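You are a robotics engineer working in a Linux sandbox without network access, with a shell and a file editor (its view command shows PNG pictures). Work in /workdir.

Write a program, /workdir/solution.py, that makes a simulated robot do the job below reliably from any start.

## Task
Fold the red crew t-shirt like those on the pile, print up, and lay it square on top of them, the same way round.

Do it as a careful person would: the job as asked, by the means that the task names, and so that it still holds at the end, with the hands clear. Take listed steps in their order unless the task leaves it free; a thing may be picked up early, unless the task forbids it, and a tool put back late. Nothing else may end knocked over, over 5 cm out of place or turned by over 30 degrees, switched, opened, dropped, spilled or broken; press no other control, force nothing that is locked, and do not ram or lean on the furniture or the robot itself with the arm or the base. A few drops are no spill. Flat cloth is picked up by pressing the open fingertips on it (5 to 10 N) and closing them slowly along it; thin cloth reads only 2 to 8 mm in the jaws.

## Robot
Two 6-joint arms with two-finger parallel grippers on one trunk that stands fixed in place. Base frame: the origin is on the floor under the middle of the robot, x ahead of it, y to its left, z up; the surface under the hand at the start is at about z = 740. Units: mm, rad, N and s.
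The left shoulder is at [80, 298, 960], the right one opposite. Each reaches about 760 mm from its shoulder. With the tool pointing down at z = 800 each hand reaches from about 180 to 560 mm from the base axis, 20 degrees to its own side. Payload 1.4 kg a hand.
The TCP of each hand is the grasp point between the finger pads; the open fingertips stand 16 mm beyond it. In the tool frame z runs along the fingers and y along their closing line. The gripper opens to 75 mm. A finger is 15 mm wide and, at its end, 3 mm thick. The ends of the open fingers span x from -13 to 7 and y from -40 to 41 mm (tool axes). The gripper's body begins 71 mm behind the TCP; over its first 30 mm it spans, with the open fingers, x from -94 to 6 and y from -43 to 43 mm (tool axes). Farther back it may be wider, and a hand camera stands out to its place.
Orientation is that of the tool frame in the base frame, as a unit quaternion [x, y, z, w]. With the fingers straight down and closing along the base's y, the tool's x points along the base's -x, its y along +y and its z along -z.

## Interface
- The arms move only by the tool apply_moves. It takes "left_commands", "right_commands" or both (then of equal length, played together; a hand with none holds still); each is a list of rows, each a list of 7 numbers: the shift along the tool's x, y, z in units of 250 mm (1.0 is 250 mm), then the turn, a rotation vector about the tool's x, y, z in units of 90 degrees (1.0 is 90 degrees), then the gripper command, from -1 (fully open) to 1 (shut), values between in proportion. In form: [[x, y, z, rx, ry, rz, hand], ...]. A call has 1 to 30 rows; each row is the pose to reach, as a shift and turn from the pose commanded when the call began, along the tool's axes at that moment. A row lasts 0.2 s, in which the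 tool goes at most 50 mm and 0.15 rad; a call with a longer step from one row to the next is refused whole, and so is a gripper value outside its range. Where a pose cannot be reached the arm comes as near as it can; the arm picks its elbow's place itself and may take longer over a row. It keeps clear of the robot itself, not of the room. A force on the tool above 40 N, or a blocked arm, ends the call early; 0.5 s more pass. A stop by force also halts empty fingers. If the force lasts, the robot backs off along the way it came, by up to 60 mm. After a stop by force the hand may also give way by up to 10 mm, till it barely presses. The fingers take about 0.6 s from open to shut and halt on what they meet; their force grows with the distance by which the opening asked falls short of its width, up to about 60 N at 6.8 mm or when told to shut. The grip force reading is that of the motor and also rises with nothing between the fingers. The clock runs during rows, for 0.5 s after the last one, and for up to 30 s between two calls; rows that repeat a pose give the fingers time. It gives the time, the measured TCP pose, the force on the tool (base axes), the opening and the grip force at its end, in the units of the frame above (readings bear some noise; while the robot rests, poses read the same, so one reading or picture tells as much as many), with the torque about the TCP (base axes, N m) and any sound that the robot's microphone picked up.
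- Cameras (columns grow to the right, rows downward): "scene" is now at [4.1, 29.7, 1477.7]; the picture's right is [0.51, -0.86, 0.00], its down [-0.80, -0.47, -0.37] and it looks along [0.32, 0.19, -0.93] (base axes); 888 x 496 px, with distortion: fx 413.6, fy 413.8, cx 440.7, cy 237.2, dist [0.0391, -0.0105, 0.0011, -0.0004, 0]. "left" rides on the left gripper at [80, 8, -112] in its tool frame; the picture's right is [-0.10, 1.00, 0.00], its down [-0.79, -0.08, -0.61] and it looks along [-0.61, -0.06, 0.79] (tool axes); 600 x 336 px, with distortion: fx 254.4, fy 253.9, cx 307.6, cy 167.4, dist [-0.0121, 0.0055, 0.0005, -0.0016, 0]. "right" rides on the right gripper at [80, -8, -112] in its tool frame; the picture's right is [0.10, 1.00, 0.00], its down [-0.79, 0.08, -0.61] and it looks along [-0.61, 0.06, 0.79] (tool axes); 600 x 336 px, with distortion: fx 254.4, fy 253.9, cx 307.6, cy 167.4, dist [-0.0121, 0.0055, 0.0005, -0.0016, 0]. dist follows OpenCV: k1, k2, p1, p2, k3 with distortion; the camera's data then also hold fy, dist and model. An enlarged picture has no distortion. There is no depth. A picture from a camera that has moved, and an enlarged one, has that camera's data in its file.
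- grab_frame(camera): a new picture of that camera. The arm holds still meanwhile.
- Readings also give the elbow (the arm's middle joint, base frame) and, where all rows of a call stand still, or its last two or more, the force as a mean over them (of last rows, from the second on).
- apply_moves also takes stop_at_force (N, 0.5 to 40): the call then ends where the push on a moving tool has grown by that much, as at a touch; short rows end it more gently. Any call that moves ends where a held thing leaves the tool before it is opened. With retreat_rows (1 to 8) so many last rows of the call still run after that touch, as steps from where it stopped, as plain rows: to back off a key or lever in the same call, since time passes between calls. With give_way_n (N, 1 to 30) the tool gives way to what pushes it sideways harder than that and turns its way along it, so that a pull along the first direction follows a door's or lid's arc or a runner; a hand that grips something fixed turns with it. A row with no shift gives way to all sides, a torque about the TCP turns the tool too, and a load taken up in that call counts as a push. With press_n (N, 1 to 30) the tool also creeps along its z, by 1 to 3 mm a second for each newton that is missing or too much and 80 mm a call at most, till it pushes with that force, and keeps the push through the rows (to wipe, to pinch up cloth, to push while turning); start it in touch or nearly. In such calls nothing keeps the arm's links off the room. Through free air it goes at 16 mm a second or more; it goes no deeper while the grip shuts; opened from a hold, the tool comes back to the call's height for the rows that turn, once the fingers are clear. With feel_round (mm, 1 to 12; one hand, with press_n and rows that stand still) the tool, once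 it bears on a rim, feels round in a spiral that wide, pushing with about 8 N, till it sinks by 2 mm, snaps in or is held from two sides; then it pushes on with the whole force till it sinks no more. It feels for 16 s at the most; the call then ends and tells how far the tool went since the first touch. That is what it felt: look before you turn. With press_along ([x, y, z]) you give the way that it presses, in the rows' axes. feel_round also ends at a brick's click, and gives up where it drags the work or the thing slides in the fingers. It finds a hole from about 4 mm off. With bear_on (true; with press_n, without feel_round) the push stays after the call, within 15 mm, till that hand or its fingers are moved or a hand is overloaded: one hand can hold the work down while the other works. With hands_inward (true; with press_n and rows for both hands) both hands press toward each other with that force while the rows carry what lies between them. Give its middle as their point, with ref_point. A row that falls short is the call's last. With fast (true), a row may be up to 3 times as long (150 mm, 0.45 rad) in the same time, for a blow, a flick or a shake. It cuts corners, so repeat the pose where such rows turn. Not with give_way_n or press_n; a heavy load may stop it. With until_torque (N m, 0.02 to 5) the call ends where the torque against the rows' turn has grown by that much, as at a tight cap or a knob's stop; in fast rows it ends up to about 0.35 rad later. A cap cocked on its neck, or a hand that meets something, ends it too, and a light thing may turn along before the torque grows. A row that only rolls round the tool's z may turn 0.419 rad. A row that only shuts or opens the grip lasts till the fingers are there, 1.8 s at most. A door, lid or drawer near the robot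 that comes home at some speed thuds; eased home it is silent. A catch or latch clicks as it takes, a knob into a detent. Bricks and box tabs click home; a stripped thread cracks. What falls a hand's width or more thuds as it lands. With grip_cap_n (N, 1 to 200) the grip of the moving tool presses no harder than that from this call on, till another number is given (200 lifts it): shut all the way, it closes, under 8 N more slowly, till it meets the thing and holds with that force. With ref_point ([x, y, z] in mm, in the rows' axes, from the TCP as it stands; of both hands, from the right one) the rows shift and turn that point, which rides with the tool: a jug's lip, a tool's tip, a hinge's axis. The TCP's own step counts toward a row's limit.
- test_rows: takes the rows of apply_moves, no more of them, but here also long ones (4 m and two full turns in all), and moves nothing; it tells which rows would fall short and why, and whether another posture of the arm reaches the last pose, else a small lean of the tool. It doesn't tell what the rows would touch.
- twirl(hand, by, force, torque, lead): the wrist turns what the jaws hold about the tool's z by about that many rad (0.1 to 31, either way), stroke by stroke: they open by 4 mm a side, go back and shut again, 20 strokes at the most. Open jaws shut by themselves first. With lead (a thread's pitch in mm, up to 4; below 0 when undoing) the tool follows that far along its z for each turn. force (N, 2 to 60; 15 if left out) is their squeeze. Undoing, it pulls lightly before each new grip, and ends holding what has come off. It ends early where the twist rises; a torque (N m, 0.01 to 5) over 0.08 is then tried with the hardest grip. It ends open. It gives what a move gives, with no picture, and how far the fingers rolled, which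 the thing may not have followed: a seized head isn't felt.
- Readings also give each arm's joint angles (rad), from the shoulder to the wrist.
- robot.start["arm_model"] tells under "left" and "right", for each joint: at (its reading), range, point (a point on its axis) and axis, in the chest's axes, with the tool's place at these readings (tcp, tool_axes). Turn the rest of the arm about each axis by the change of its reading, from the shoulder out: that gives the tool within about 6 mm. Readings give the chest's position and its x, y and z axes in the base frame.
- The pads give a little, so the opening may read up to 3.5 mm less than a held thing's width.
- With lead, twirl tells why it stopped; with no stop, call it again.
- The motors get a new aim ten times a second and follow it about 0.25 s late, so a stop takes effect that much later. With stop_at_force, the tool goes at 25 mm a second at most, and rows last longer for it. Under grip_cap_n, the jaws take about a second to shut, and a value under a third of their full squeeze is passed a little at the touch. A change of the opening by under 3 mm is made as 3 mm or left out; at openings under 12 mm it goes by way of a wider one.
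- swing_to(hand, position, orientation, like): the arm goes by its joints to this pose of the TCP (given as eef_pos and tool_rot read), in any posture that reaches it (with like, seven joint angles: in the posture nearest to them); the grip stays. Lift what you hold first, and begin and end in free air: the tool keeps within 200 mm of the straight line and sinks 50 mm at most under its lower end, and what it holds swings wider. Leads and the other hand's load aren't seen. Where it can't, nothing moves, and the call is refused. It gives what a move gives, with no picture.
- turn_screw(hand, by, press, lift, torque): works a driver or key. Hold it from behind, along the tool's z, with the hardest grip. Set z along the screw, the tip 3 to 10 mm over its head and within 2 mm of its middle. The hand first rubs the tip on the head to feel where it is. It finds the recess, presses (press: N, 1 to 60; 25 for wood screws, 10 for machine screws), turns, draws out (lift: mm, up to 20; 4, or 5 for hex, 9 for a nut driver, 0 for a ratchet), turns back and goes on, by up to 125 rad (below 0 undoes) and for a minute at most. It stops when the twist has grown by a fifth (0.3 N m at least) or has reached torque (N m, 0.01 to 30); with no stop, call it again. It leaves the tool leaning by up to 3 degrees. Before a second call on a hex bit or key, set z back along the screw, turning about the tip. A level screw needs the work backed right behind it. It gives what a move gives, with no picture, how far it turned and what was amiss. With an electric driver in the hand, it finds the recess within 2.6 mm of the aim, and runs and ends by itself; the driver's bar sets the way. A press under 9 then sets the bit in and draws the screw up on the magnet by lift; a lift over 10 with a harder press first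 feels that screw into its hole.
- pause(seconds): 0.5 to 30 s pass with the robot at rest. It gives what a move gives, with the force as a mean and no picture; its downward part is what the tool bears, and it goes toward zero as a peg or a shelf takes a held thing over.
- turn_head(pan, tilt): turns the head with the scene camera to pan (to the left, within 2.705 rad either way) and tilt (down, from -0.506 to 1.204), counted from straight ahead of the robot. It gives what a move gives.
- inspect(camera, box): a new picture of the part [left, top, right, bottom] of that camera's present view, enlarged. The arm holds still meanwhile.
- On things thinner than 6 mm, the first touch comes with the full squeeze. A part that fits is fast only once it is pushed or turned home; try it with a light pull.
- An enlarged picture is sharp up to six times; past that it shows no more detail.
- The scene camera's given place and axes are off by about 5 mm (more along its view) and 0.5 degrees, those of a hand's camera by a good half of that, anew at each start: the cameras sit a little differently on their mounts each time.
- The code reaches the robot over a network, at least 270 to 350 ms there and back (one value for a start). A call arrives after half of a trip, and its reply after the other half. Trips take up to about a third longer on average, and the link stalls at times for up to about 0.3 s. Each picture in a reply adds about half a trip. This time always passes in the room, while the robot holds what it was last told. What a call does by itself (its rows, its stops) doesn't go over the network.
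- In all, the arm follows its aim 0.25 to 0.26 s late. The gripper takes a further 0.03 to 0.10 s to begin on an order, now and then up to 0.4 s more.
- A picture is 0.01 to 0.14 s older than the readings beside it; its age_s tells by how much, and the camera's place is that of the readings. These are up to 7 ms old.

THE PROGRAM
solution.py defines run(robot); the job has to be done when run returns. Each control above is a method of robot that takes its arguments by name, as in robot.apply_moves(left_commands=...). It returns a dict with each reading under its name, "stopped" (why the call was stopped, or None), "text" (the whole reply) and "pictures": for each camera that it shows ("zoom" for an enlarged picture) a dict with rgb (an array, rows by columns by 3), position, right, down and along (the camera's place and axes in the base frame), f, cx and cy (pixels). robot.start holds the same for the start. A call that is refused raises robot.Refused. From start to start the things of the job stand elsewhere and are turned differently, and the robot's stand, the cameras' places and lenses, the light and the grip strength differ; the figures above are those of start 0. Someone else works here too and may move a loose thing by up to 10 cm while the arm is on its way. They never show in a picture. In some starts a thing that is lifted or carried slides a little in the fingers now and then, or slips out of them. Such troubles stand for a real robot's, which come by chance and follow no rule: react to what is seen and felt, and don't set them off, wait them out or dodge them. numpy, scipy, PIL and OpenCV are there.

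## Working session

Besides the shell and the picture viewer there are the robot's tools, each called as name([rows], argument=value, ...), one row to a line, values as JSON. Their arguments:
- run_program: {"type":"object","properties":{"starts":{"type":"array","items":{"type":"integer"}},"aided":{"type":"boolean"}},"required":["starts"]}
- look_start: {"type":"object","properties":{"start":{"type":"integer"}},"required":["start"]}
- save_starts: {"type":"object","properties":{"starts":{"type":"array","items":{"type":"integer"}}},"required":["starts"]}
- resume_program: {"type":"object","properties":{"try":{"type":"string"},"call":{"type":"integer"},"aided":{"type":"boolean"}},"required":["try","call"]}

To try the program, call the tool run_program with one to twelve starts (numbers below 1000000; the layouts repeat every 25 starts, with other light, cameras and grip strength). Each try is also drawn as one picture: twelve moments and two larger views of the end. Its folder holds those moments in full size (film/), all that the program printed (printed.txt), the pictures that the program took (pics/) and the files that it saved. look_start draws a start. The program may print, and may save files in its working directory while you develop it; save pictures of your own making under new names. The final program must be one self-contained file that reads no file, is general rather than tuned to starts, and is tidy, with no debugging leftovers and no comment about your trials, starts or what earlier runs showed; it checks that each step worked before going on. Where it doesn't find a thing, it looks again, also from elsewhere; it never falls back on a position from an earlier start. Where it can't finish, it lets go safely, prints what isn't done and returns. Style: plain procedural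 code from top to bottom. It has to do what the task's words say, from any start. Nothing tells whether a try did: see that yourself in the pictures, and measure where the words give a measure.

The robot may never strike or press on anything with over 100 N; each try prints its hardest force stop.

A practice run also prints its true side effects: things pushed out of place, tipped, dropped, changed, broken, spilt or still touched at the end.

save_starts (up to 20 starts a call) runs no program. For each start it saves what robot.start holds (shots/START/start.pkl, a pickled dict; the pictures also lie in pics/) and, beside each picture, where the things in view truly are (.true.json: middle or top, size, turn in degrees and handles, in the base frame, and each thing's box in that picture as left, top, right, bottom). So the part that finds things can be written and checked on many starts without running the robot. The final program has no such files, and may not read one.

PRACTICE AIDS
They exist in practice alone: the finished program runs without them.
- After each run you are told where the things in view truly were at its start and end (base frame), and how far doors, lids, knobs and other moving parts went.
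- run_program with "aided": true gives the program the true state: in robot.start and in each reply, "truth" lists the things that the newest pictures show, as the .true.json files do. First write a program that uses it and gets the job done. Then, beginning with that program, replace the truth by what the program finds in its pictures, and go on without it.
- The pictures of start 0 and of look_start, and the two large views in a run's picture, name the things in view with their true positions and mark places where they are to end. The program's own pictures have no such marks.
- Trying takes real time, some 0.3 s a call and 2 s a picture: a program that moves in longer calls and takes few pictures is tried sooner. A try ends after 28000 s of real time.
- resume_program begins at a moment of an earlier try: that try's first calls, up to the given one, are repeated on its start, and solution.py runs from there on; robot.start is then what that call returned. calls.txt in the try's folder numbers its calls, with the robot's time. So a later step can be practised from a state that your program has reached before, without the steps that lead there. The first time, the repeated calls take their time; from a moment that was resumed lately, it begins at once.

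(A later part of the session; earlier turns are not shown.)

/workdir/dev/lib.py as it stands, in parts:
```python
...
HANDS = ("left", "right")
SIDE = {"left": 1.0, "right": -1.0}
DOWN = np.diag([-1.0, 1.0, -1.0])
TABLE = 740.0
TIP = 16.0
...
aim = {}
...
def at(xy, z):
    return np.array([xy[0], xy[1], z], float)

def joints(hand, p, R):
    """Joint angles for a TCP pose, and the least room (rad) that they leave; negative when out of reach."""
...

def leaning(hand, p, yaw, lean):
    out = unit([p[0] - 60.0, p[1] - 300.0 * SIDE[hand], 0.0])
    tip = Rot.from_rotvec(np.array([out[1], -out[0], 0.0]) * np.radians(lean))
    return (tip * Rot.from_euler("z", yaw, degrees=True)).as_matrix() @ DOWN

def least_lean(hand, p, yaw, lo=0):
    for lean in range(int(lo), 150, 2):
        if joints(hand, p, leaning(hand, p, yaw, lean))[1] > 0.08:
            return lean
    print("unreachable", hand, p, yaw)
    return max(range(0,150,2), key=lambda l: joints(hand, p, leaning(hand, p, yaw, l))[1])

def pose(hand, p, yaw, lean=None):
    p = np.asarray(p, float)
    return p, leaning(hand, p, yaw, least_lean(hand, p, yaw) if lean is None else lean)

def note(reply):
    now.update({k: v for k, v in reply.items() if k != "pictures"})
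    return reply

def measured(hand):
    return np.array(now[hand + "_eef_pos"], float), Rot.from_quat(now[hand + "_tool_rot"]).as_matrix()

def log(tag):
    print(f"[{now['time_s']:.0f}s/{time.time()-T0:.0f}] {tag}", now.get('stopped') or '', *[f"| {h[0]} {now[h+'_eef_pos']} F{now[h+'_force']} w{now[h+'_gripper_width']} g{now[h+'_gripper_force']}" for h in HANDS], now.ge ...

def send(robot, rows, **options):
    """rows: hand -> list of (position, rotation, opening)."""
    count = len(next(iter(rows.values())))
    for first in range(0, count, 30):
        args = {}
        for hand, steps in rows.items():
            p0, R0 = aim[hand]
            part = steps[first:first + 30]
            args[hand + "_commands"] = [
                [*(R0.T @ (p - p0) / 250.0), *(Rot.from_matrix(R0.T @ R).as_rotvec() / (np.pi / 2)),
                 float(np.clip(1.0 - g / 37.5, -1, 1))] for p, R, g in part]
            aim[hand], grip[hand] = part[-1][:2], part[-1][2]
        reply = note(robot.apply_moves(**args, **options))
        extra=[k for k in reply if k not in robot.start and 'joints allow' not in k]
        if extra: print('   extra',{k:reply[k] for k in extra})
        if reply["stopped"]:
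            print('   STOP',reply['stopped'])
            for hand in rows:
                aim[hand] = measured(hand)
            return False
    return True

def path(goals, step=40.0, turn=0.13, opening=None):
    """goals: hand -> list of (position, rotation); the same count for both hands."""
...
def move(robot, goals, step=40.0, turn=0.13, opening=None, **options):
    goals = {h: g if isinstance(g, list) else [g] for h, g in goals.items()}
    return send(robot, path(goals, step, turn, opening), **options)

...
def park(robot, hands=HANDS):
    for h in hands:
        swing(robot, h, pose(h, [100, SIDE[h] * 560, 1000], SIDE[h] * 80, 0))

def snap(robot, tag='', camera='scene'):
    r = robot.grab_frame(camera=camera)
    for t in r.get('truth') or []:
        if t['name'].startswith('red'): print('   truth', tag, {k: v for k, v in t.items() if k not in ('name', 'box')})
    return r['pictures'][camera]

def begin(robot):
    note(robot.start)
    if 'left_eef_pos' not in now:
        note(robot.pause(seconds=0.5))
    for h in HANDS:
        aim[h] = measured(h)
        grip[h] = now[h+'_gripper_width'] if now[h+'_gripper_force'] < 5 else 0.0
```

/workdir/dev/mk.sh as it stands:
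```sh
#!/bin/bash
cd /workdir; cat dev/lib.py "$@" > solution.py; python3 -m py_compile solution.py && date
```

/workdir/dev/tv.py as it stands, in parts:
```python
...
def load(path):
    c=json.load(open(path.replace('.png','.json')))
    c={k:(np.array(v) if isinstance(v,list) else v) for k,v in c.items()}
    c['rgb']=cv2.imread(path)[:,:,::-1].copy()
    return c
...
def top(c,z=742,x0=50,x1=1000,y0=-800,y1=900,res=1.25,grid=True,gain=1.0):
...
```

View /tmp/b.png

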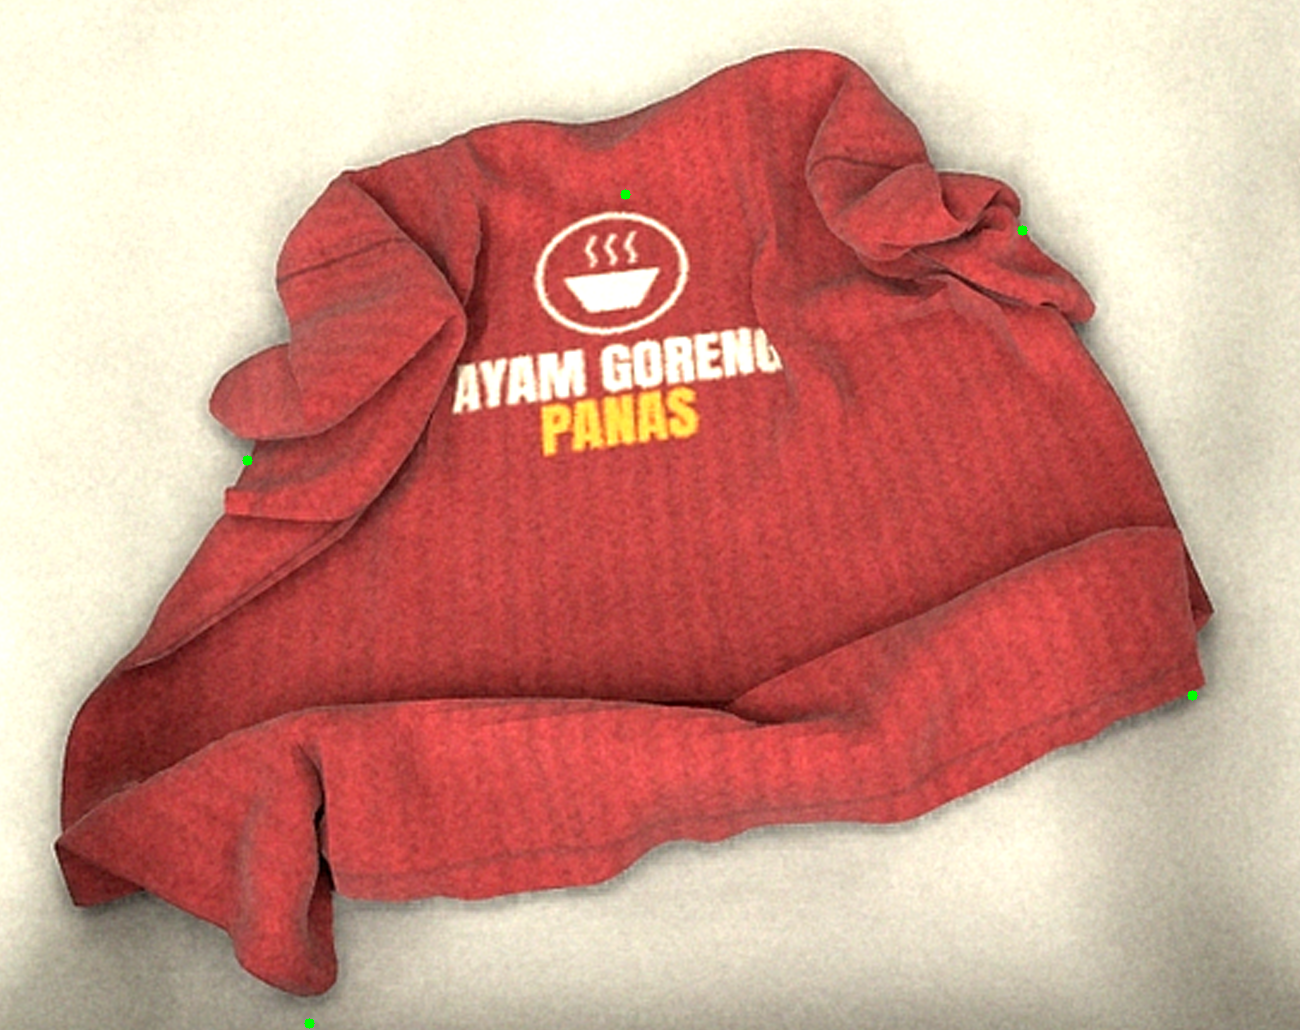

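save_starts(starts=[25,50,75,100,125,150,175])

```text
shots/25: start.pkl, pics/000_scene.true.json, pics/000_right.true.json, pics/000_left.true.json
shots/50: start.pkl, pics/000_scene.true.json, pics/000_right.true.json, pics/000_left.true.json
shots/75: start.pkl, pics/000_scene.true.json, pics/000_right.true.json, pics/000_left.true.json
shots/100: start.pkl, pics/000_scene.true.json, pics/000_right.true.json, pics/000_left.true.json
shots/125: start.pkl, pics/000_scene.true.json, pics/000_right.true.json, pics/000_left.true.json
shots/150: start.pkl, pics/000_scene.true.json, pics/000_right.true.json, pics/000_left.true.json
shots/175: start.pkl, pics/000_scene.true.json, pics/000_right.true.json, pics/000_left.true.json
```

```bash
cd /workdir; python3 -c "
import json,pickle,sys
sys.path.insert(0,'dev')
from tv import *
for i in range(0,200,25):
    t=json.load(open(f'shots/{i}/pics/000_scene.true.json'))
    d=pickle.load(open(f'shots/{i}/start.pkl','rb'))
    print(i,d['pictures']['scene']['f'],d['pictures']['scene']['position'],d['pictures']['left']['f'],[th['centre'] for th in t['things']])
ims=[]
for i in range(20):
    c=load(f'shots/{i}/pics/000_scene.png'); print(i,c['f'],c['position'],end='; ')
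    ims.append(top(c,z=740,x0=0,x1=1050,y0=-900,y1=900,res=4.5))
cv2.imwrite('/tmp/a.png',np.vstack([np.hstack(ims[k:k+4]) for k in range(0,20,4)]))
"
```

```text
0 413.6 [   4.1   29.7 1477.7] 254.4 [[478.0, 155.0, 757.0], [536.0, -340.0, 769.0], [538.0, -327.0, 749.0]]
25 334.2 [  11.    30.9 1483.1] 254.4 [[478.0, 155.0, 757.0], [536.0, -340.0, 769.0], [538.0, -327.0, 749.0]]
50 369.5 [  14.6   12.7 1480.5] 254.4 [[478.0, 155.0, 757.0], [536.0, -340.0, 769.0], [538.0, -327.0, 749.0]]
75 335.3 [1.4000e+00 3.8100e+01 1.4797e+03] 254.4 [[478.0, 155.0, 757.0], [536.0, -340.0, 769.0], [538.0, -327.0, 749.0]]
100 386.5 [   9.5   23.  1479.1] 254.4 [[478.0, 155.0, 757.0], [536.0, -340.0, 769.0], [538.0, -327.0, 749.0]]
125 367.2 [  15.3   10.7 1480.8] 254.4 [[478.0, 155.0, 757.0], [536.0, -340.0, 769.0], [538.0, -327.0, 749.0]]
150 381.9 [  12.6   24.6 1481.9] 254.4 [[478.0, 155.0, 757.0], [536.0, -340.0, 769.0], [538.0, -327.0, 749.0]]
175 315.9 [  -9.6   44.1 1476.9] 254.4 [[478.0, 155.0, 757.0], [536.0, -340.0, 769.0], [538.0, -327.0, 749.0]]
0 413.6 [   4.1   29.7 1477.7]; 1 397.1 [  17.7   -3.9 1482.1]; 2 422.4 [  17.3   13.2 1483. ]; 3 358.2 [  17.2   12.3 1482.7]; 4 330.2 [  17.7   14.5 1483.5]; 5 321.9 [  23.4   10.4 1488.3]; 6 404.6 [  10.8   16.5 1478.3]; 7 333.4 [  10.9  -17.2 1478.5]; 8 387.4 [  18.8   -5.1 1483.2]; 9 306.4 [  10.6   28.1 1481.7]; 10 415.1 [  13.7   18.2 1481. ]; 11 426.4 [  19.2   15.6 1485.1]; 12 345.8 [  12.8   18.2 1480.2]; 13 352.0 [  14.9   15.1 1481.2]; 14 361.8 [   5.5   27.8 1477.8]; 15 399.8 [  14.7   19.1 1482.1]; 16 346.4 [  10.6   -8.2 1476.8]; 17 399.2 [  14.1   15.5 1480.7]; 18 395.2 [  19.2   -4.  1483.6]; 19 342.6 [  20.4   -3.  1484.6]; 
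```

View /tmp/a.png

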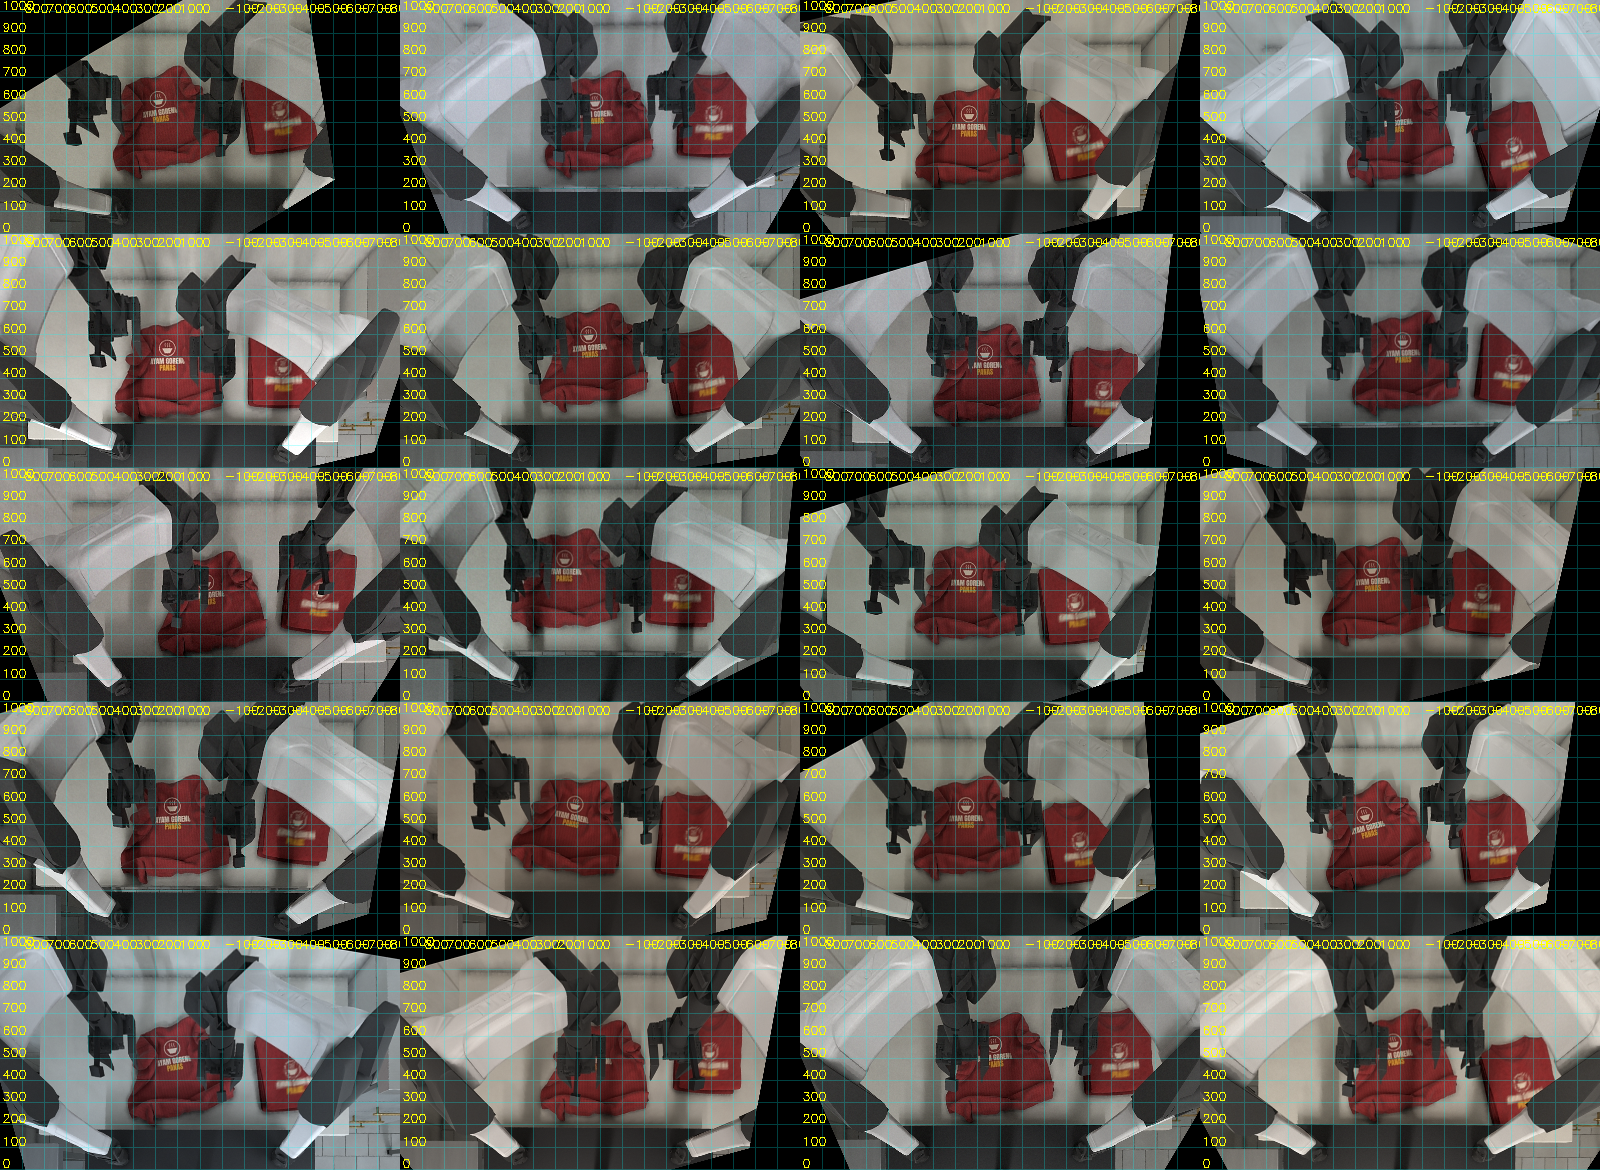

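```bash
cd /workdir; python3 - <<'EOF'
s=open('dev/lib.py').read()
a=s.index('def leaning'); b=s.index('def least_lean')
s=s[:a]+'''def leaning(hand, p, yaw, lean):
    return Rot.from_euler("ZY", [yaw, -lean], degrees=True).as_matrix() @ DOWN

def bearing(hand, p):
    return np.degrees(np.arctan2(p[1] - 300.0 * SIDE[hand], p[0] - 60.0))

'''+s[b:]
s=s.replace('''def pose(hand, p, yaw, lean=None):
    p = np.asarray(p, float)
''','''def pose(hand, p, yaw=None, lean=None):
    p = np.asarray(p, float)
    yaw = bearing(hand, p) if yaw is None else yaw
''')
s=s.replace("and 'joints allow' not in k]","and 'joints allow' not in k and 'mean force' not in k]")
s+='''
def pinch(robot, spots, opening=45, depth=14, pics=False, surface=TABLE):
    """spots: hand -> (xy, yaw, lean or None[, surface])"""
    R = {h: pose(h, at(s[0], 745), s[1], s[2])[1] for h, s in spots.items()}
    Z = {h: (s[3] if len(s) > 3 else surface) for h, s in spots.items()}
    move(robot, {h: [(at(s[0], 880), R[h]), (at(s[0], 815), R[h])] for h, s in spots.items()}, step=48, turn=.145, opening=opening); log('above')
    if pics:
        for h in spots: snap(robot, camera=h, quiet=True)
    rows = path({h: [(at(s[0], Z[h] + TIP - depth), R[h])] for h, s in spots.items()}, step=20)
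    for h in spots:
        p = rows[h][-1][0]
        rows[h] += [(p + [0, 0, -0.6 * i], R[h], opening * (1 - max(i - 1, 0) / 5)) for i in range(1, 7)]
    send(robot, rows); log('closed')

def let_go(robot, hands, opening=35, up=70):
    rows = {h: [(aim[h][0] + [0, 0, dz], aim[h][1], opening) for dz in (1, 2, 3, 15, 40, up)] for h in hands}
    send(robot, rows); log('released')

def go(robot, step=40, **pts):
    """hand=[(x,y,z[,yaw[,lean]]),...]"""
    move(robot, {h: [pose(h, w[:3], *w[3:]) for w in ws] for h, ws in pts.items()}, step=step, turn=.145); log('go')
'''
s=s.replace("def snap(robot, tag='', camera='scene'):","def snap(robot, tag='', camera='scene', quiet=False):").replace("if t['name'].startswith('red'):","if t['name'].startswith('red') and not quiet:").replace("not in ('name', 'box')","not in ('name', 'box', 'corners')")
open('dev/lib.py','w').write(s)
EOF
cat > dev/fake.py <<'EOF'
"""kinematic dry run: checks row lengths and reach"""
import sys,pickle,importlib.util,numpy as np
from scipy.spatial.transform import Rotation as Rot
def run(start):
    spec=importlib.util.spec_from_file_location('s','/workdir/solution.py'); S=importlib.util.module_from_spec(spec); spec.loader.exec_module(S)
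    class R:
        Refused=RuntimeError
        def __init__(s):
            s.start=pickle.load(open(f'/workdir/shots/{start}/start.pkl','rb')); s.d=dict(s.start)
        def rep(s,dt=0.5):
            s.d['time_s']+=dt; d=dict(s.d); d['pictures']=dict(d['pictures'],zoom=d['pictures']['scene']); return d
        def apply_moves(s,**k):
            n=0
            for h in S.HANDS:
                rows=k.get(h+'_commands')
                if not rows: continue
                n=len(rows)
                p0=np.array(s.d[h+'_eef_pos']);R0=Rot.from_quat(s.d[h+'_tool_rot']); lp,lR=p0,R0; worst=(9,None)
                for r in rows:
                    p=p0+R0.apply(np.array(r[:3])*250);Rr=R0*Rot.from_rotvec(np.array(r[3:6])*np.pi/2)
                    f=3 if k.get('fast') else 1
                    assert np.linalg.norm(p-lp)<=50*f and (lR.inv()*Rr).magnitude()<=.15*f,(p,lp)
                    lp,lR=p,Rr
                    q,room=S.joints(h,p,Rr.as_matrix())
                    if room<worst[0]: worst=(room,p.round(),q)
                    cam=p+Rr.apply([80,0,-112])
                    if cam[2]<762 or (cam[0]<190 and abs(cam[1])<435 and 850<cam[2]<915): print('  !! camera',h,cam.round())
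                if worst[0]<0.02: print('  !! reach',h,worst)
                s.d[h+'_eef_pos']=[round(float(v),1) for v in p];s.d[h+'_tool_rot']=list(Rr.as_quat())
            return s.rep(n*.2+.9)
        def swing_to(s,hand,position,orientation,**k):
            s.d[hand+'_eef_pos']=position;s.d[hand+'_tool_rot']=orientation; return s.rep(2)
        def __getattr__(s,n): return lambda **k: s.rep()
    r=R(); S.log=lambda t:None; S.run(r); print('start',start,'time',r.d['time_s'])
for a in sys.argv[1:]: run(int(a))
EOF
cat > dev/e2.py <<'EOF'

VAR = {413.6: 0, 334.2: 1, 369.5: 2, 335.3: 3, 386.5: 4, 367.2: 5, 381.9: 6, 315.9: 7}
def run(robot):
    begin(robot)
    v = VAR[robot.start['pictures']['scene']['f']]
    note(robot.turn_head(pan=0.1, tilt=0.95))
    if v == 0:
        park(robot, ['left'])
        pinch(robot, {'right': ((258, 272), 70, None)}, pics=True)
        go(robot, right=[(300, 220, 830, 60), (350, 60, 860, 50)])
        snap(robot); snap(robot, camera='right', quiet=True)
        pinch(robot, {'left': ((503, 348), 10, None, 768)}, opening=50, pics=True)
        go(robot, left=[(480, 380, 900, 10), (380, 450, 1150, 20), (300, 450, 1400, 30)], right=[(350, 20, 880, 50), (380, -50, 1080, 40), (300, -70, 1300, 40)])
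        snap(robot); snap(robot, camera='left', quiet=True)
        go(robot, left=[(230, 450, 1400, 30), (450, 450, 1190, 20), (700, 450, 950, 15)], right=[(230, -70, 1300, 40), (450, -70, 1090, 30), (690, -70, 850, 20)])
        snap(robot)
        go(robot, left=[(620, 450, 870, 15), (520, 450, 785, 15)], right=[(660, -70, 830, 20), (600, -70, 785, 20)])
    if v == 1:
        park(robot, ['right'])
        pinch(robot, {'left': ((372, -68), -60, None)}, opening=40, pics=True)
        go(robot, left=[(350, -40, 830, -60), (380, 130, 860, -50)])
        snap(robot); snap(robot, camera='left', quiet=True)
        pinch(robot, {'right': ((590, -35), 35, None)}, opening=45, pics=True)
        go(robot, right=[(530, -50, 900, 30), (400, -40, 1150, 30), (300, -20, 1400, 40)], left=[(380, 250, 880, -30), (380, 450, 1080, 0), (300, 500, 1300, 30)])
        snap(robot); snap(robot, camera='right', quiet=True)
        go(robot, right=[(230, -20, 1400, 40), (450, -20, 1190, 30), (700, -20, 950, 25)], left=[(230, 500, 1300, 30), (450, 500, 1090, 20), (690, 500, 850, 15)])
        snap(robot)
        go(robot, right=[(620, -20, 870, 25), (520, -20, 785, 25)], left=[(660, 500, 830, 15), (600, 500, 785, 15)])
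    if v == 2:
        pinch(robot, {'left': ((503, 348), 10, None, 768), 'right': ((590, -35), 35, None)}, opening=48, pics=True)
        go(robot, left=[(500, 380, 900, 10), (520, 430, 1150, 10), (560, 440, 1380, 10)], right=[(560, -60, 900, 30), (520, -130, 1150, 20), (560, -150, 1380, 15)])
        snap(robot); snap(robot, camera='left', quiet=True)
        go(robot, left=[(700, 440, 1300, 10), (480, 440, 1050, 10), (270, 440, 790, 10, -10)], right=[(700, -150, 1300, 15), (480, -150, 1050, 15), (270, -150, 790, 15, -10)])
    if v == 3:
        pinch(robot, {'left': ((254, 275), 0, -20), 'right': ((380, -72), 22, 0)}, opening=45, pics=True)
        go(robot, left=[(300, 300, 880, 0), (480, 345, 1150, 0), (540, 345, 1460, 0)], right=[(390, -70, 880, 20), (480, -75, 1150, 20), (540, -75, 1460, 20)])
        snap(robot); snap(robot, camera='left', quiet=True)
        go(robot, left=[(620, 345, 1400, 0), (700, 345, 1250, 0), (480, 345, 1030, 0), (260, 345, 790, 0, -15)], right=[(620, -75, 1400, 20), (700, -75, 1250, 20), (480, -75, 1030, 15), (260, -75, 790, 10, -15)])
    let_go(robot, HANDS)
    go(robot, **{h: [(*np.maximum(aim[h][0][:2], [330, -999]), 950)] for h in HANDS})
    park(robot)
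    snap(robot)
    log('end')
EOF
dev/mk.sh dev/e2.py; python3 dev/fake.py 0 25 50 75
```

```text
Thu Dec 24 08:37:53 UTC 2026
  !! reach right (np.float64(-0.12197738142356912), array([258., 272., 880.]), None)
  !! reach left (np.float64(-0.047247197213986285), array([520., 450., 855.]), None)
  !! reach right (np.float64(-0.04916888672699656), array([600., -70., 855.]), None)
start 0 time 40.3
  !! reach left (np.float64(-0.10100883257177543), array([372., -68., 880.]), None)
  !! reach right (np.float64(-0.09317646633943809), array([590., -35., 880.]), None)
  !! reach left (np.float64(-0.028642839445024038), array([600., 500., 855.]), None)
  !! reach right (np.float64(-0.006429996630851064), array([520., -20., 855.]), None)
start 25 time 41.7
  !! reach right (np.float64(-0.09317646633943923), array([590., -35., 880.]), None)
start 50 time 26.800000000000004
start 75 time 27.400000000000002
```

```bash
cd /workdir; python3 - <<'EOF'
s=open('dev/lib.py').read()
s=s.replace("if joints(hand, p, leaning(hand, p, yaw, lean))[1] > 0.08:","R = leaning(hand, p, yaw, lean)\n        if joints(hand, p, R)[1] > 0.08 and joints(hand, at(p, max(p[2], 880)), R)[1] > 0.03:")
open('dev/lib.py','w').write(s)
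EOF
dev/mk.sh dev/e2.py; python3 dev/fake.py 0 25 50 75
```

```text
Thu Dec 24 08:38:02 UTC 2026
start 0 time 40.3
start 25 time 41.7
start 50 time 26.800000000000004
start 75 time 27.400000000000002
```

run_program(starts=[0,25,50,75], aided=true)

```text
start 0: the program ran to its end; ended at 50 s after 22 calls; force stops 0; side effects: none; picture: runs/005_start0/film.png
truly, at the start (base frame, mm): red crew t-shirt middle [478.0, 155.0, 757.0], its own corners (two of the hem, then the upper outer ends) [[236.0, 265.0, 742.0], [375.0, -86.0, 742.0], [610.0, -15.0, 766.0], [487.0, 338.0, 753.0]], the middle of its top edge [653.0, 185.0, 742.0], 45% lying open; folded crew t-shirt middle [536.0, -340.0, 769.0], turned -80.0 degrees; folded crew t-shirt middle [538.0, -327.0, 749.0], turned -83.0 degrees
truly, at the end (base frame, mm): red crew t-shirt middle [423.0, -27.0, 763.0], its own corners (two of the hem, then the upper outer ends) [[590.0, -89.0, 764.0], [282.0, -64.0, 764.0], [556.0, -66.0, 746.0], [222.0, -84.0, 742.0]], the middle of its top edge [452.0, 93.0, 742.0], 25% lying open
[7s/4] above  | l [99.8, 561.3, 999.5] F[-0.2, -0.2, -1.0] w74.9 g0.1 | r [261.2, 273.7, 819.8] F[1.4, 2.5, 1.1] w45.0 g0.0 
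[12s/39] closed  | l [99.8, 561.3, 999.5] F[-0.1, -1.3, -1.7] w74.9 g0.0 | r [265.4, 293.5, 773.5] F[0.1, -0.7, 5.3] w2.1 g33.2 
[15s/59] go  | l [99.8, 561.4, 999.6] F[0.3, -0.2, 0.1] w74.9 g0.1 | r [352.1, 59.3, 862.6] F[-6.4, -7.1, -1.4] w2.1 g33.5 
   truth  {'centre': [483.0, 142.0, 761.0], 'top_z': 850.0, 'own_corners': [[337.0, 38.0, 818.0], [375.0, -85.0, 742.0], [610.0, -15.0, 766.0], [485.0, 337.0, 753.0]], 'lies_open': 0.4, 'neck': [653.0, 185.0, 742.0]}
[19s/95] above  | l [502.1, 347.5, 817.4] F[1.6, -0.4, 0.4] w49.9 g0.0 | r [351.9, 60.2, 862.8] F[-2.1, -3.1, -1.1] w2.1 g33.7 
[28s/169] closed  | l [504.1, 348.2, 768.3] F[-1.4, -0.4, -0.2] w0.0 g0.0 | r [352.0, 60.3, 862.8] F[-0.9, -1.1, -0.5] w2.1 g33.4 
[33s/205] go  | l [298.5, 451.4, 1399.0] F[1.6, -1.7, 3.3] w0.0 g0.1 | r [299.9, -69.3, 1291.4] F[1.5, -0.1, -0.8] w2.1 g33.0 
   truth  {'centre': [378.0, -27.0, 883.0], 'top_z': 1292.0, 'own_corners': [[290.0, -77.0, 1241.0], [290.0, -67.0, 837.0], [551.0, -62.0, 756.0], [281.0, -82.0, 761.0]], 'lies_open': 0.19, 'neck': [457.0, 91.0, 742.0]}
[38s/247] go  | l [697.8, 451.1, 950.4] F[-5.3, -2.2, -1.8] w0.0 g0.0 | r [688.2, -68.3, 847.2] F[-12.5, -4.7, 0.4] w2.1 g33.7 
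   truth  {'centre': [426.0, -27.0, 768.0], 'top_z': 844.0, 'own_corners': [[675.0, -82.0, 802.0], [284.0, -64.0, 766.0], [560.0, -66.0, 752.0], [222.0, -83.0, 742.0]], 'lies_open': 0.26, 'neck': [452.0, 93.0, 742.0]}
[41s/273] go  | l [523.1, 449.5, 790.0] F[5.7, 1.5, 0.0] w0.0 g0.0 | r [604.5, -67.3, 790.8] F[8.0, 2.0, 0.2] w2.1 g32.9 
[43s/295] released  | l [519.3, 449.4, 849.1] F[-5.8, -1.3, -0.7] w35.1 g0.0 | r [599.5, -70.8, 849.4] F[2.6, 2.5, -0.8] w35.1 g0.2 
[45s/300] go  | l [520.9, 451.5, 946.9] F[4.3, 2.0, 0.2] w35.1 g0.0 | r [599.7, -71.4, 944.2] F[9.5, 4.3, 1.5] w35.1 g0.1 
   truth  {'centre': [423.0, -27.0, 763.0], 'top_z': 816.0, 'own_corners': [[590.0, -89.0, 764.0], [282.0, -64.0, 764.0], [556.0, -66.0, 746.0], [222.0, -84.0, 742.0]], 'lies_open': 0.25, 'neck': [452.0, 93.0, 742.0]}
[49s/306] end  | l [100.6, 562.5, 998.5] F[-0.3, 1.8, 0.3] w35.1 g0.1 | r [99.3, -562.3, 999.3] F[0.4, -1.1, 0.8] w35.1 g0.1

start 25: the program ran to its end; ended at 49 s after 22 calls; force stops 0; side effects: none; picture: runs/005_start25/film.png
truly, at the start (base frame, mm): red crew t-shirt middle [478.0, 155.0, 757.0], its own corners (two of the hem, then the upper outer ends) [[236.0, 265.0, 742.0], [375.0, -86.0, 742.0], [610.0, -15.0, 766.0], [487.0, 338.0, 753.0]], the middle of its top edge [653.0, 185.0, 742.0], 45% lying open; folded crew t-shirt middle [536.0, -340.0, 769.0], turned -80.0 degrees; folded crew t-shirt middle [538.0, -327.0, 749.0], turned -83.0 degrees
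truly, at the end (base frame, mm): red crew t-shirt middle [492.0, 164.0, 755.0], its own corners (two of the hem, then the upper outer ends) [[310.0, 462.0, 750.0], [549.0, 399.0, 746.0], [597.0, 24.0, 765.0], [268.0, 106.0, 746.0]], the middle of its top edge [517.0, 26.0, 742.0], 47% lying open
[7s/5] above  | l [374.4, -68.2, 819.1] F[0.1, -0.7, 0.9] w40.0 g0.0 | r [99.8, -560.6, 999.1] F[0.6, 0.1, -0.1] w74.9 g0.0 
[10s/30] closed  | l [378.9, -72.6, 764.4] F[-2.0, 2.3, 8.5] w2.6 g54.1 | r [99.8, -560.6, 999.1] F[0.8, -0.1, -0.7] w74.9 g0.2 
[13s/47] go  | l [379.7, 129.1, 857.8] F[1.6, -0.1, -0.4] w2.6 g54.2 | r [100.0, -560.6, 999.2] F[0.5, -0.3, -0.8] w74.9 g0.1 
   truth  {'centre': [477.0, 165.0, 759.0], 'top_z': 855.0, 'own_corners': [[231.0, 270.0, 741.0], [368.0, 116.0, 838.0], [610.0, -15.0, 766.0], [486.0, 338.0, 753.0]], 'lies_open': 0.43, 'neck': [653.0, 185.0, 742.0]}
[18s/89] above  | l [379.6, 129.4, 857.8] F[0.5, -0.7, -0.6] w2.6 g53.8 | r [589.8, -36.6, 818.3] F[1.3, 0.3, 0.2] w45.1 g0.1 
[27s/157] closed  | l [379.7, 129.4, 857.9] F[0.7, -1.2, 0.0] w2.6 g53.9 | r [604.0, -25.9, 765.3] F[-2.7, -1.1, 4.5] w2.6 g32.3 
[32s/201] go  | l [299.3, 469.0, 1295.3] F[0.5, -6.4, 3.9] w2.6 g54.6 | r [296.5, 6.7, 1382.0] F[1.4, 6.6, 0.2] w2.6 g32.5 
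   truth  {'centre': [303.0, 179.0, 1081.0], 'top_z': 1377.0, 'own_corners': [[282.0, 451.0, 845.0], [314.0, 455.0, 1296.0], [253.0, 61.0, 1296.0], [290.0, 114.0, 751.0]], 'lies_open': 0.11, 'neck': [303.0, -8.0, 1004.0]}
[38s/242] go  | l [690.6, 463.1, 845.7] F[-8.4, -6.1, 0.7] w2.6 g54.4 | r [687.3, 12.8, 949.1] F[10.9, 9.7, -0.9] w2.6 g31.7 
   truth  {'centre': [519.0, 170.0, 779.0], 'top_z': 934.0, 'own_corners': [[311.0, 462.0, 750.0], [701.0, 446.0, 841.0], [632.0, 33.0, 853.0], [267.0, 107.0, 746.0]], 'lies_open': 0.55, 'neck': [514.0, 25.0, 742.0]}
[40s/265] go  | l [596.1, 461.2, 775.2] F[-5.5, -7.0, 0.4] w2.6 g54.0 | r [532.8, 16.6, 804.2] F[-5.2, 1.0, 0.1] w2.6 g31.9 
[42s/284] released  | l [598.8, 498.4, 847.7] F[-3.5, -1.0, -1.1] w35.5 g0.1 | r [517.5, -18.0, 850.5] F[-7.2, -3.2, -1.1] w35.5 g0.0 
[44s/285] go  | l [599.6, 501.0, 944.0] F[-3.6, -1.6, -1.9] w35.5 g0.0 | r [520.1, -18.9, 945.8] F[-5.3, -2.9, -2.7] w35.5 g0.1 
   truth  {'centre': [492.0, 164.0, 755.0], 'top_z': 808.0, 'own_corners': [[310.0, 462.0, 750.0], [549.0, 399.0, 746.0], [597.0, 24.0, 765.0], [268.0, 106.0, 746.0]], 'lies_open': 0.47, 'neck': [517.0, 26.0, 742.0]}
[48s/291] end  | l [99.8, 561.3, 999.2] F[1.8, 1.9, -0.1] w35.5 g0.0 | r [99.4, -562.0, 998.5] F[0.6, -2.2, 1.6] w35.5 g0.0

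start 50: the program ran to its end; ended at 26 s after 14 calls; force stops 1, the hardest at 40 N; side effects: none; picture: runs/005_start50/film.png
truly, at the start (base frame, mm): red crew t-shirt middle [478.0, 155.0, 757.0], its own corners (two of the hem, then the upper outer ends) [[236.0, 265.0, 742.0], [375.0, -86.0, 742.0], [610.0, -15.0, 766.0], [487.0, 338.0, 753.0]], the middle of its top edge [653.0, 185.0, 742.0], 45% lying open; folded crew t-shirt middle [536.0, -340.0, 769.0], turned -80.0 degrees; folded crew t-shirt middle [538.0, -327.0, 749.0], turned -83.0 degrees
truly, at the end (base frame, mm): red crew t-shirt middle [532.0, -138.0, 770.0], its own corners (two of the hem, then the upper outer ends) [[433.0, -101.0, 742.0], [663.0, -248.0, 783.0], [353.0, -215.0, 752.0], [572.0, -134.0, 743.0]], the middle of its top edge [630.0, -156.0, 823.0], 21% lying open
[4s/3] above  | l [503.5, 346.7, 816.7] F[-4.9, 0.5, 1.2] w47.9 g0.2 | r [590.5, -30.6, 820.9] F[1.6, -0.1, 1.2] w47.9 g0.2 
   extra {'stops so far': '1, the hardest at 40 N', 'stopped in row 5 (right hand)': 'the force on the tool passed its limit at 40 N (the readings are from after the stop); the commanded pose is now the measured one'}
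   STOP stopped in row 5 (right hand): the force on the tool passed its limit at 40 N (the readings are from after the stop); the commanded pose is now the measured one
[7s/12] closed stopped in row 5 (right hand): the force on the tool passed its limit at 40 N (the readings are from after the stop); the commanded pose is now the measured one | l [503.6, 346.7, 781.4] F[0.3, 0.0, -1.7] w47.9 g0.0 | r [591.4, -31.7, 766.4] F[0.5, -0.4, 0.8] w47.9 g0.1 
   extra {'stops so far': '1, the hardest at 40 N'}
[11s/46] go  | l [556.5, 436.4, 1384.7] F[2.4, 0.9, 4.2] w0.0 g44.0 | r [563.4, -146.1, 1365.6] F[1.9, 0.4, 2.8] w1.7 g60.3 
   truth  {'centre': [590.0, -137.0, 998.0], 'top_z': 1368.0, 'own_corners': [[471.0, -94.0, 742.0], [555.0, -212.0, 902.0], [565.0, -189.0, 1268.0], [602.0, -142.0, 744.0]], 'lies_open': 0.09, 'neck': [668.0, -150.0, 976.0]}
   extra {'stops so far': '1, the hardest at 40 N'}
[18s/106] go  | l [271.8, 440.9, 792.5] F[0.5, 0.6, 1.4] w0.0 g43.4 | r [273.3, -148.6, 791.6] F[1.1, 0.0, 1.9] w1.7 g60.1 
   extra {'stops so far': '1, the hardest at 40 N'}
[20s/125] released  | l [270.1, 439.2, 859.4] F[0.0, 0.0, -1.2] w35.0 g0.1 | r [268.5, -152.4, 857.8] F[-1.0, 0.2, -1.3] w34.7 g0.0 
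   extra {'stops so far': '1, the hardest at 40 N'}
[22s/126] go  | l [327.2, 442.3, 950.3] F[-1.1, -0.2, -1.3] w35.0 g0.1 | r [328.6, -151.0, 947.3] F[-1.7, -0.4, -0.5] w34.7 g0.0 
   truth  {'centre': [532.0, -138.0, 770.0], 'top_z': 835.0, 'own_corners': [[433.0, -101.0, 742.0], [663.0, -248.0, 783.0], [353.0, -215.0, 752.0], [572.0, -134.0, 743.0]], 'lies_open': 0.21, 'neck': [630.0, -156.0, 823.0]}
[26s/132] end  | l [99.6, 561.0, 997.8] F[0.7, 0.1, -0.7] w35.0 g0.1 | r [99.9, -561.9, 999.1] F[-0.2, -2.5, 0.5] w34.7 g0.1

start 75: the program ran to its end; ended at 40 s after 14 calls; force stops 0; side effects: none; picture: runs/005_start75/film.png
truly, at the start (base frame, mm): red crew t-shirt middle [478.0, 155.0, 757.0], its own corners (two of the hem, then the upper outer ends) [[236.0, 265.0, 742.0], [375.0, -85.0, 742.0], [610.0, -15.0, 766.0], [486.0, 338.0, 753.0]], the middle of its top edge [653.0, 185.0, 742.0], 45% lying open; folded crew t-shirt middle [536.0, -340.0, 769.0], turned -80.0 degrees; folded crew t-shirt middle [538.0, -327.0, 749.0], turned -83.0 degrees
truly, at the end (base frame, mm): red crew t-shirt middle [517.0, 165.0, 750.0], its own corners (two of the hem, then the upper outer ends) [[226.0, 331.0, 742.0], [237.0, -63.0, 742.0], [649.0, -49.0, 741.0], [692.0, 404.0, 741.0]], the middle of its top edge [696.0, 177.0, 742.0], 65% lying open
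[4s/2] above  | l [257.8, 273.9, 815.9] F[-0.2, 0.3, 0.5] w45.0 g0.0 | r [381.7, -71.1, 818.0] F[-0.2, 0.7, 1.6] w45.0 g0.0 
[18s/144] closed  | l [243.2, 276.3, 758.9] F[1.6, -0.7, 12.7] w3.6 g60.0 | r [379.2, -62.4, 760.4] F[-1.9, 0.7, 8.7] w4.7 g8.8 
[23s/195] go  | l [543.3, 332.7, 1446.4] F[-0.7, -3.5, -5.0] w3.6 g60.3 | r [538.7, -56.0, 1449.2] F[-5.8, 0.4, -7.6] w4.3 g8.2 
   truth  {'centre': [555.0, 173.0, 1235.0], 'top_z': 1512.0, 'own_corners': [[560.0, 319.0, 1446.0], [559.0, -44.0, 1423.0], [533.0, -39.0, 1029.0], [573.0, 404.0, 1040.0]], 'lies_open': 0.13, 'neck': [574.0, 193.0, 934.0]}
[31s/253] go  | l [257.0, 331.3, 792.8] F[3.7, -3.0, -2.0] w3.6 g60.5 | r [273.0, -51.9, 792.1] F[1.6, 5.8, 0.3] w4.3 g8.8 
[33s/269] released  | l [257.7, 342.6, 858.4] F[0.9, -0.5, -0.9] w34.6 g0.0 | r [259.3, -74.2, 859.4] F[2.1, 1.6, -0.8] w35.6 g0.2 
[35s/270] go  | l [329.4, 345.9, 947.6] F[-1.5, 0.3, -2.6] w34.6 g0.0 | r [328.0, -74.7, 946.9] F[-2.1, -0.8, -1.0] w35.6 g0.0 
   truth  {'centre': [517.0, 165.0, 750.0], 'top_z': 795.0, 'own_corners': [[226.0, 331.0, 742.0], [237.0, -63.0, 742.0], [649.0, -49.0, 741.0], [692.0, 404.0, 741.0]], 'lies_open': 0.65, 'neck': [696.0, 177.0, 742.0]}
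[39s/276] end  | l [99.8, 561.2, 997.2] F[0.5, -0.5, 0.4] w34.6 g0.0 | r [99.1, -562.6, 999.0] F[0.4, 1.7, -2.2] w35.6 g0.0
```

```bash
cd /workdir; cat > dev/mont.py <<'EOF'
import sys,glob,cv2,numpy as np,os
sys.path.insert(0,'/workdir/dev')
run=sys.argv[1]; pat=sys.argv[2:] or ['*']
fs=sorted(set(f for p in pat for f in glob.glob(f'/workdir/runs/{run}/pics/{p}.png') if '/000_' not in f))
ims=[]; C=int(os.environ.get('C',4)); W=int(os.environ.get('W',390))
for f in fs:
    im=cv2.imread(f)
    if 'scene' in f: im=im[0:440,100:760]
    im=cv2.resize(im,(W,W*2//3),interpolation=cv2.INTER_AREA); im=np.clip(im*1.3,0,255).astype(np.uint8)
    cv2.putText(im,f.split('/')[-3][4:]+' '+f.split('/')[-1][:-4],(3,14),0,.5,(0,255,255),1); ims.append(im)
while len(ims)%C: ims.append(ims[0]*0)
cv2.imwrite('/tmp/a.png',np.vstack([np.hstack(ims[i:i+C]) for i in range(0,len(ims),C)]))
EOF
python3 dev/mont.py '005_start[027]*'
```

```text
(no output)
```

View /tmp/a.png

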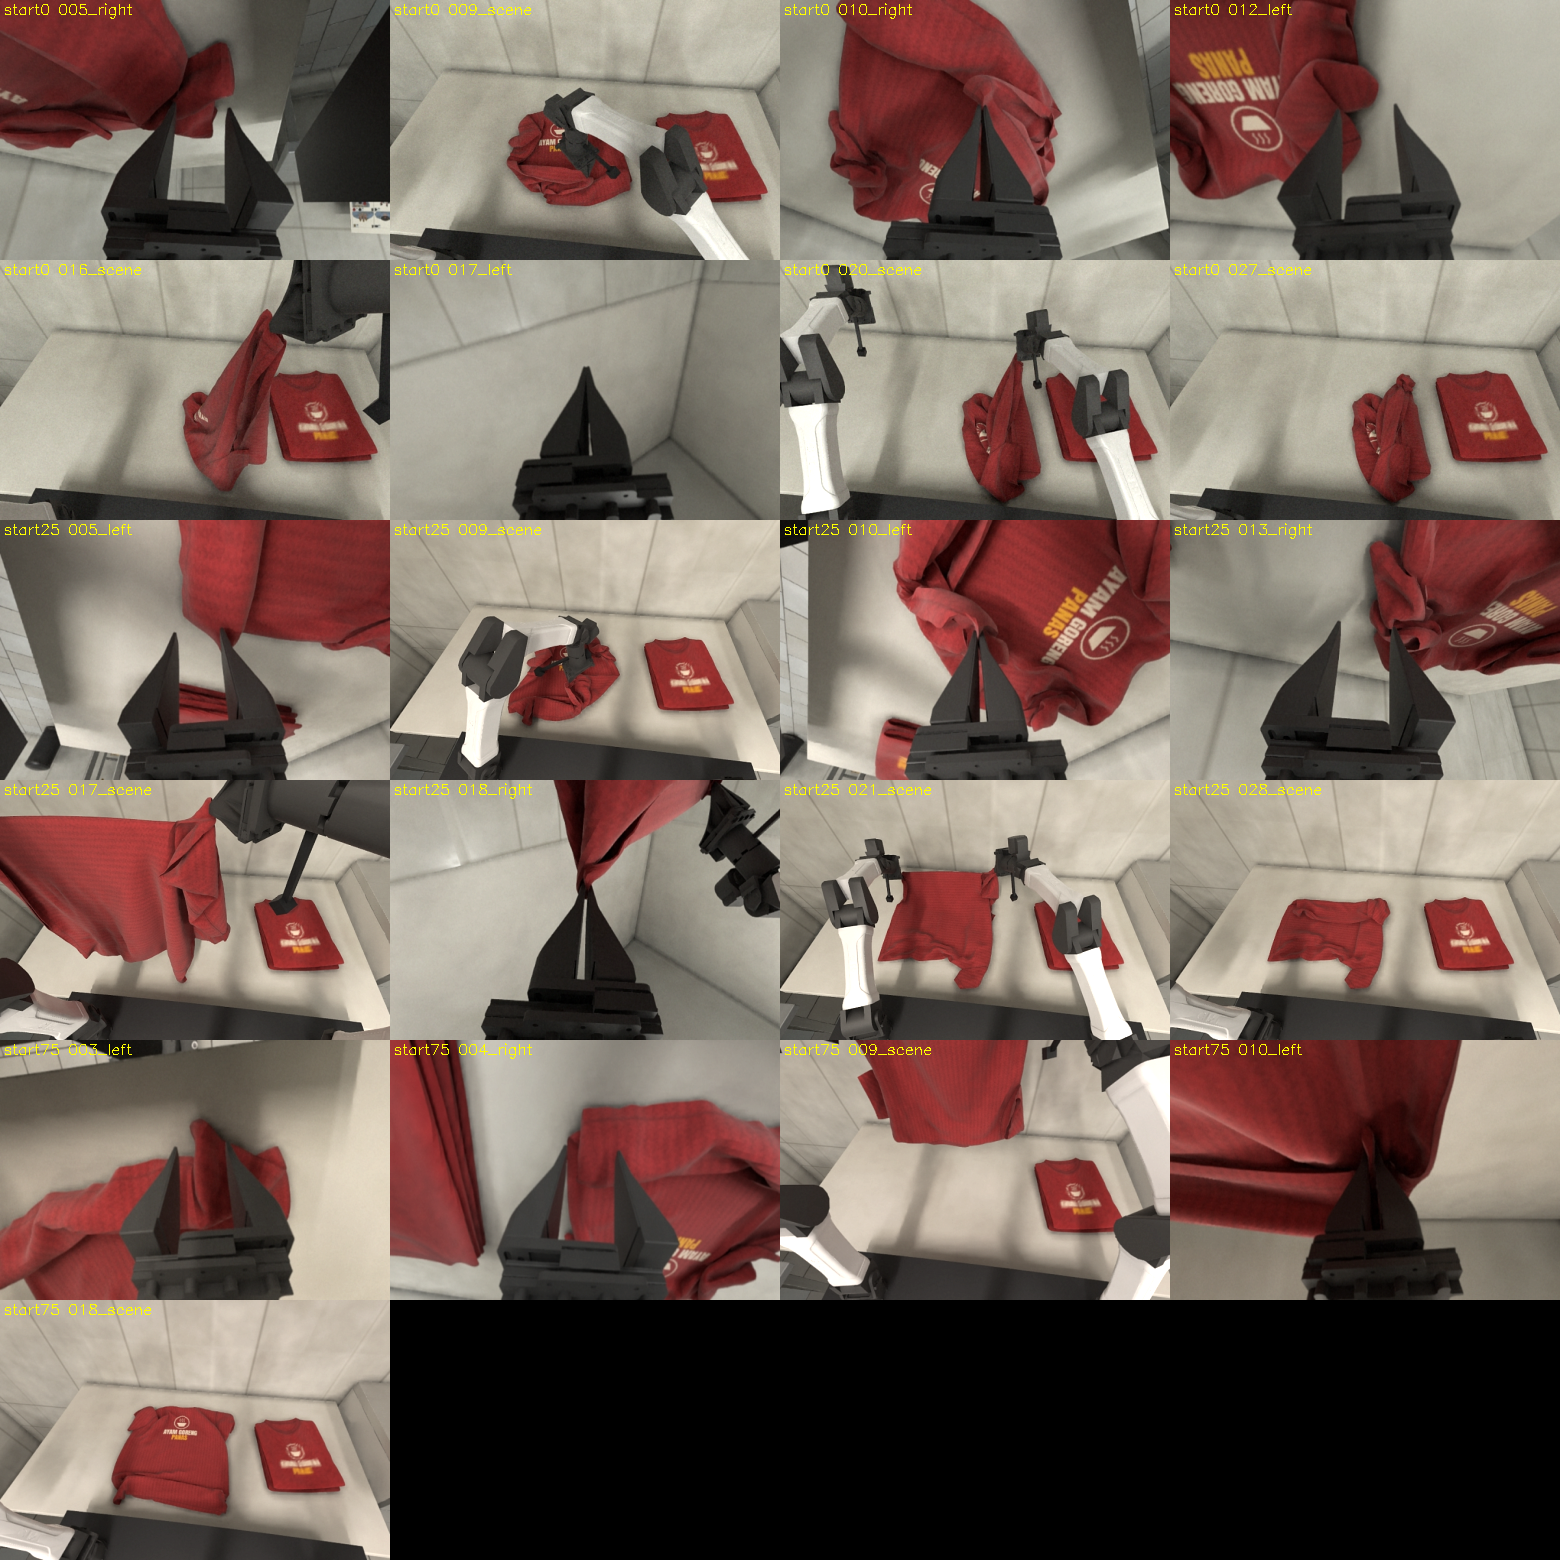

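```bash
cd /workdir; python3 -c "
import sys; sys.path.insert(0,'dev')
from tv import *
a=top(load('runs/005_start25/pics/028_scene.png'),z=745,x0=160,x1=760,y0=-150,y1=550,res=1,gain=1.6)
b=cv2.resize(cv2.imread('runs/005_start25/pics/017_scene.png')[0:400,50:550],None,fx=1.5,fy=1.5,interpolation=cv2.INTER_CUBIC)
cv2.imwrite('/tmp/b.png',np.hstack([a,np.clip(b*1.5,0,255).astype(np.uint8)]))
"
```

```text
(no output)
```

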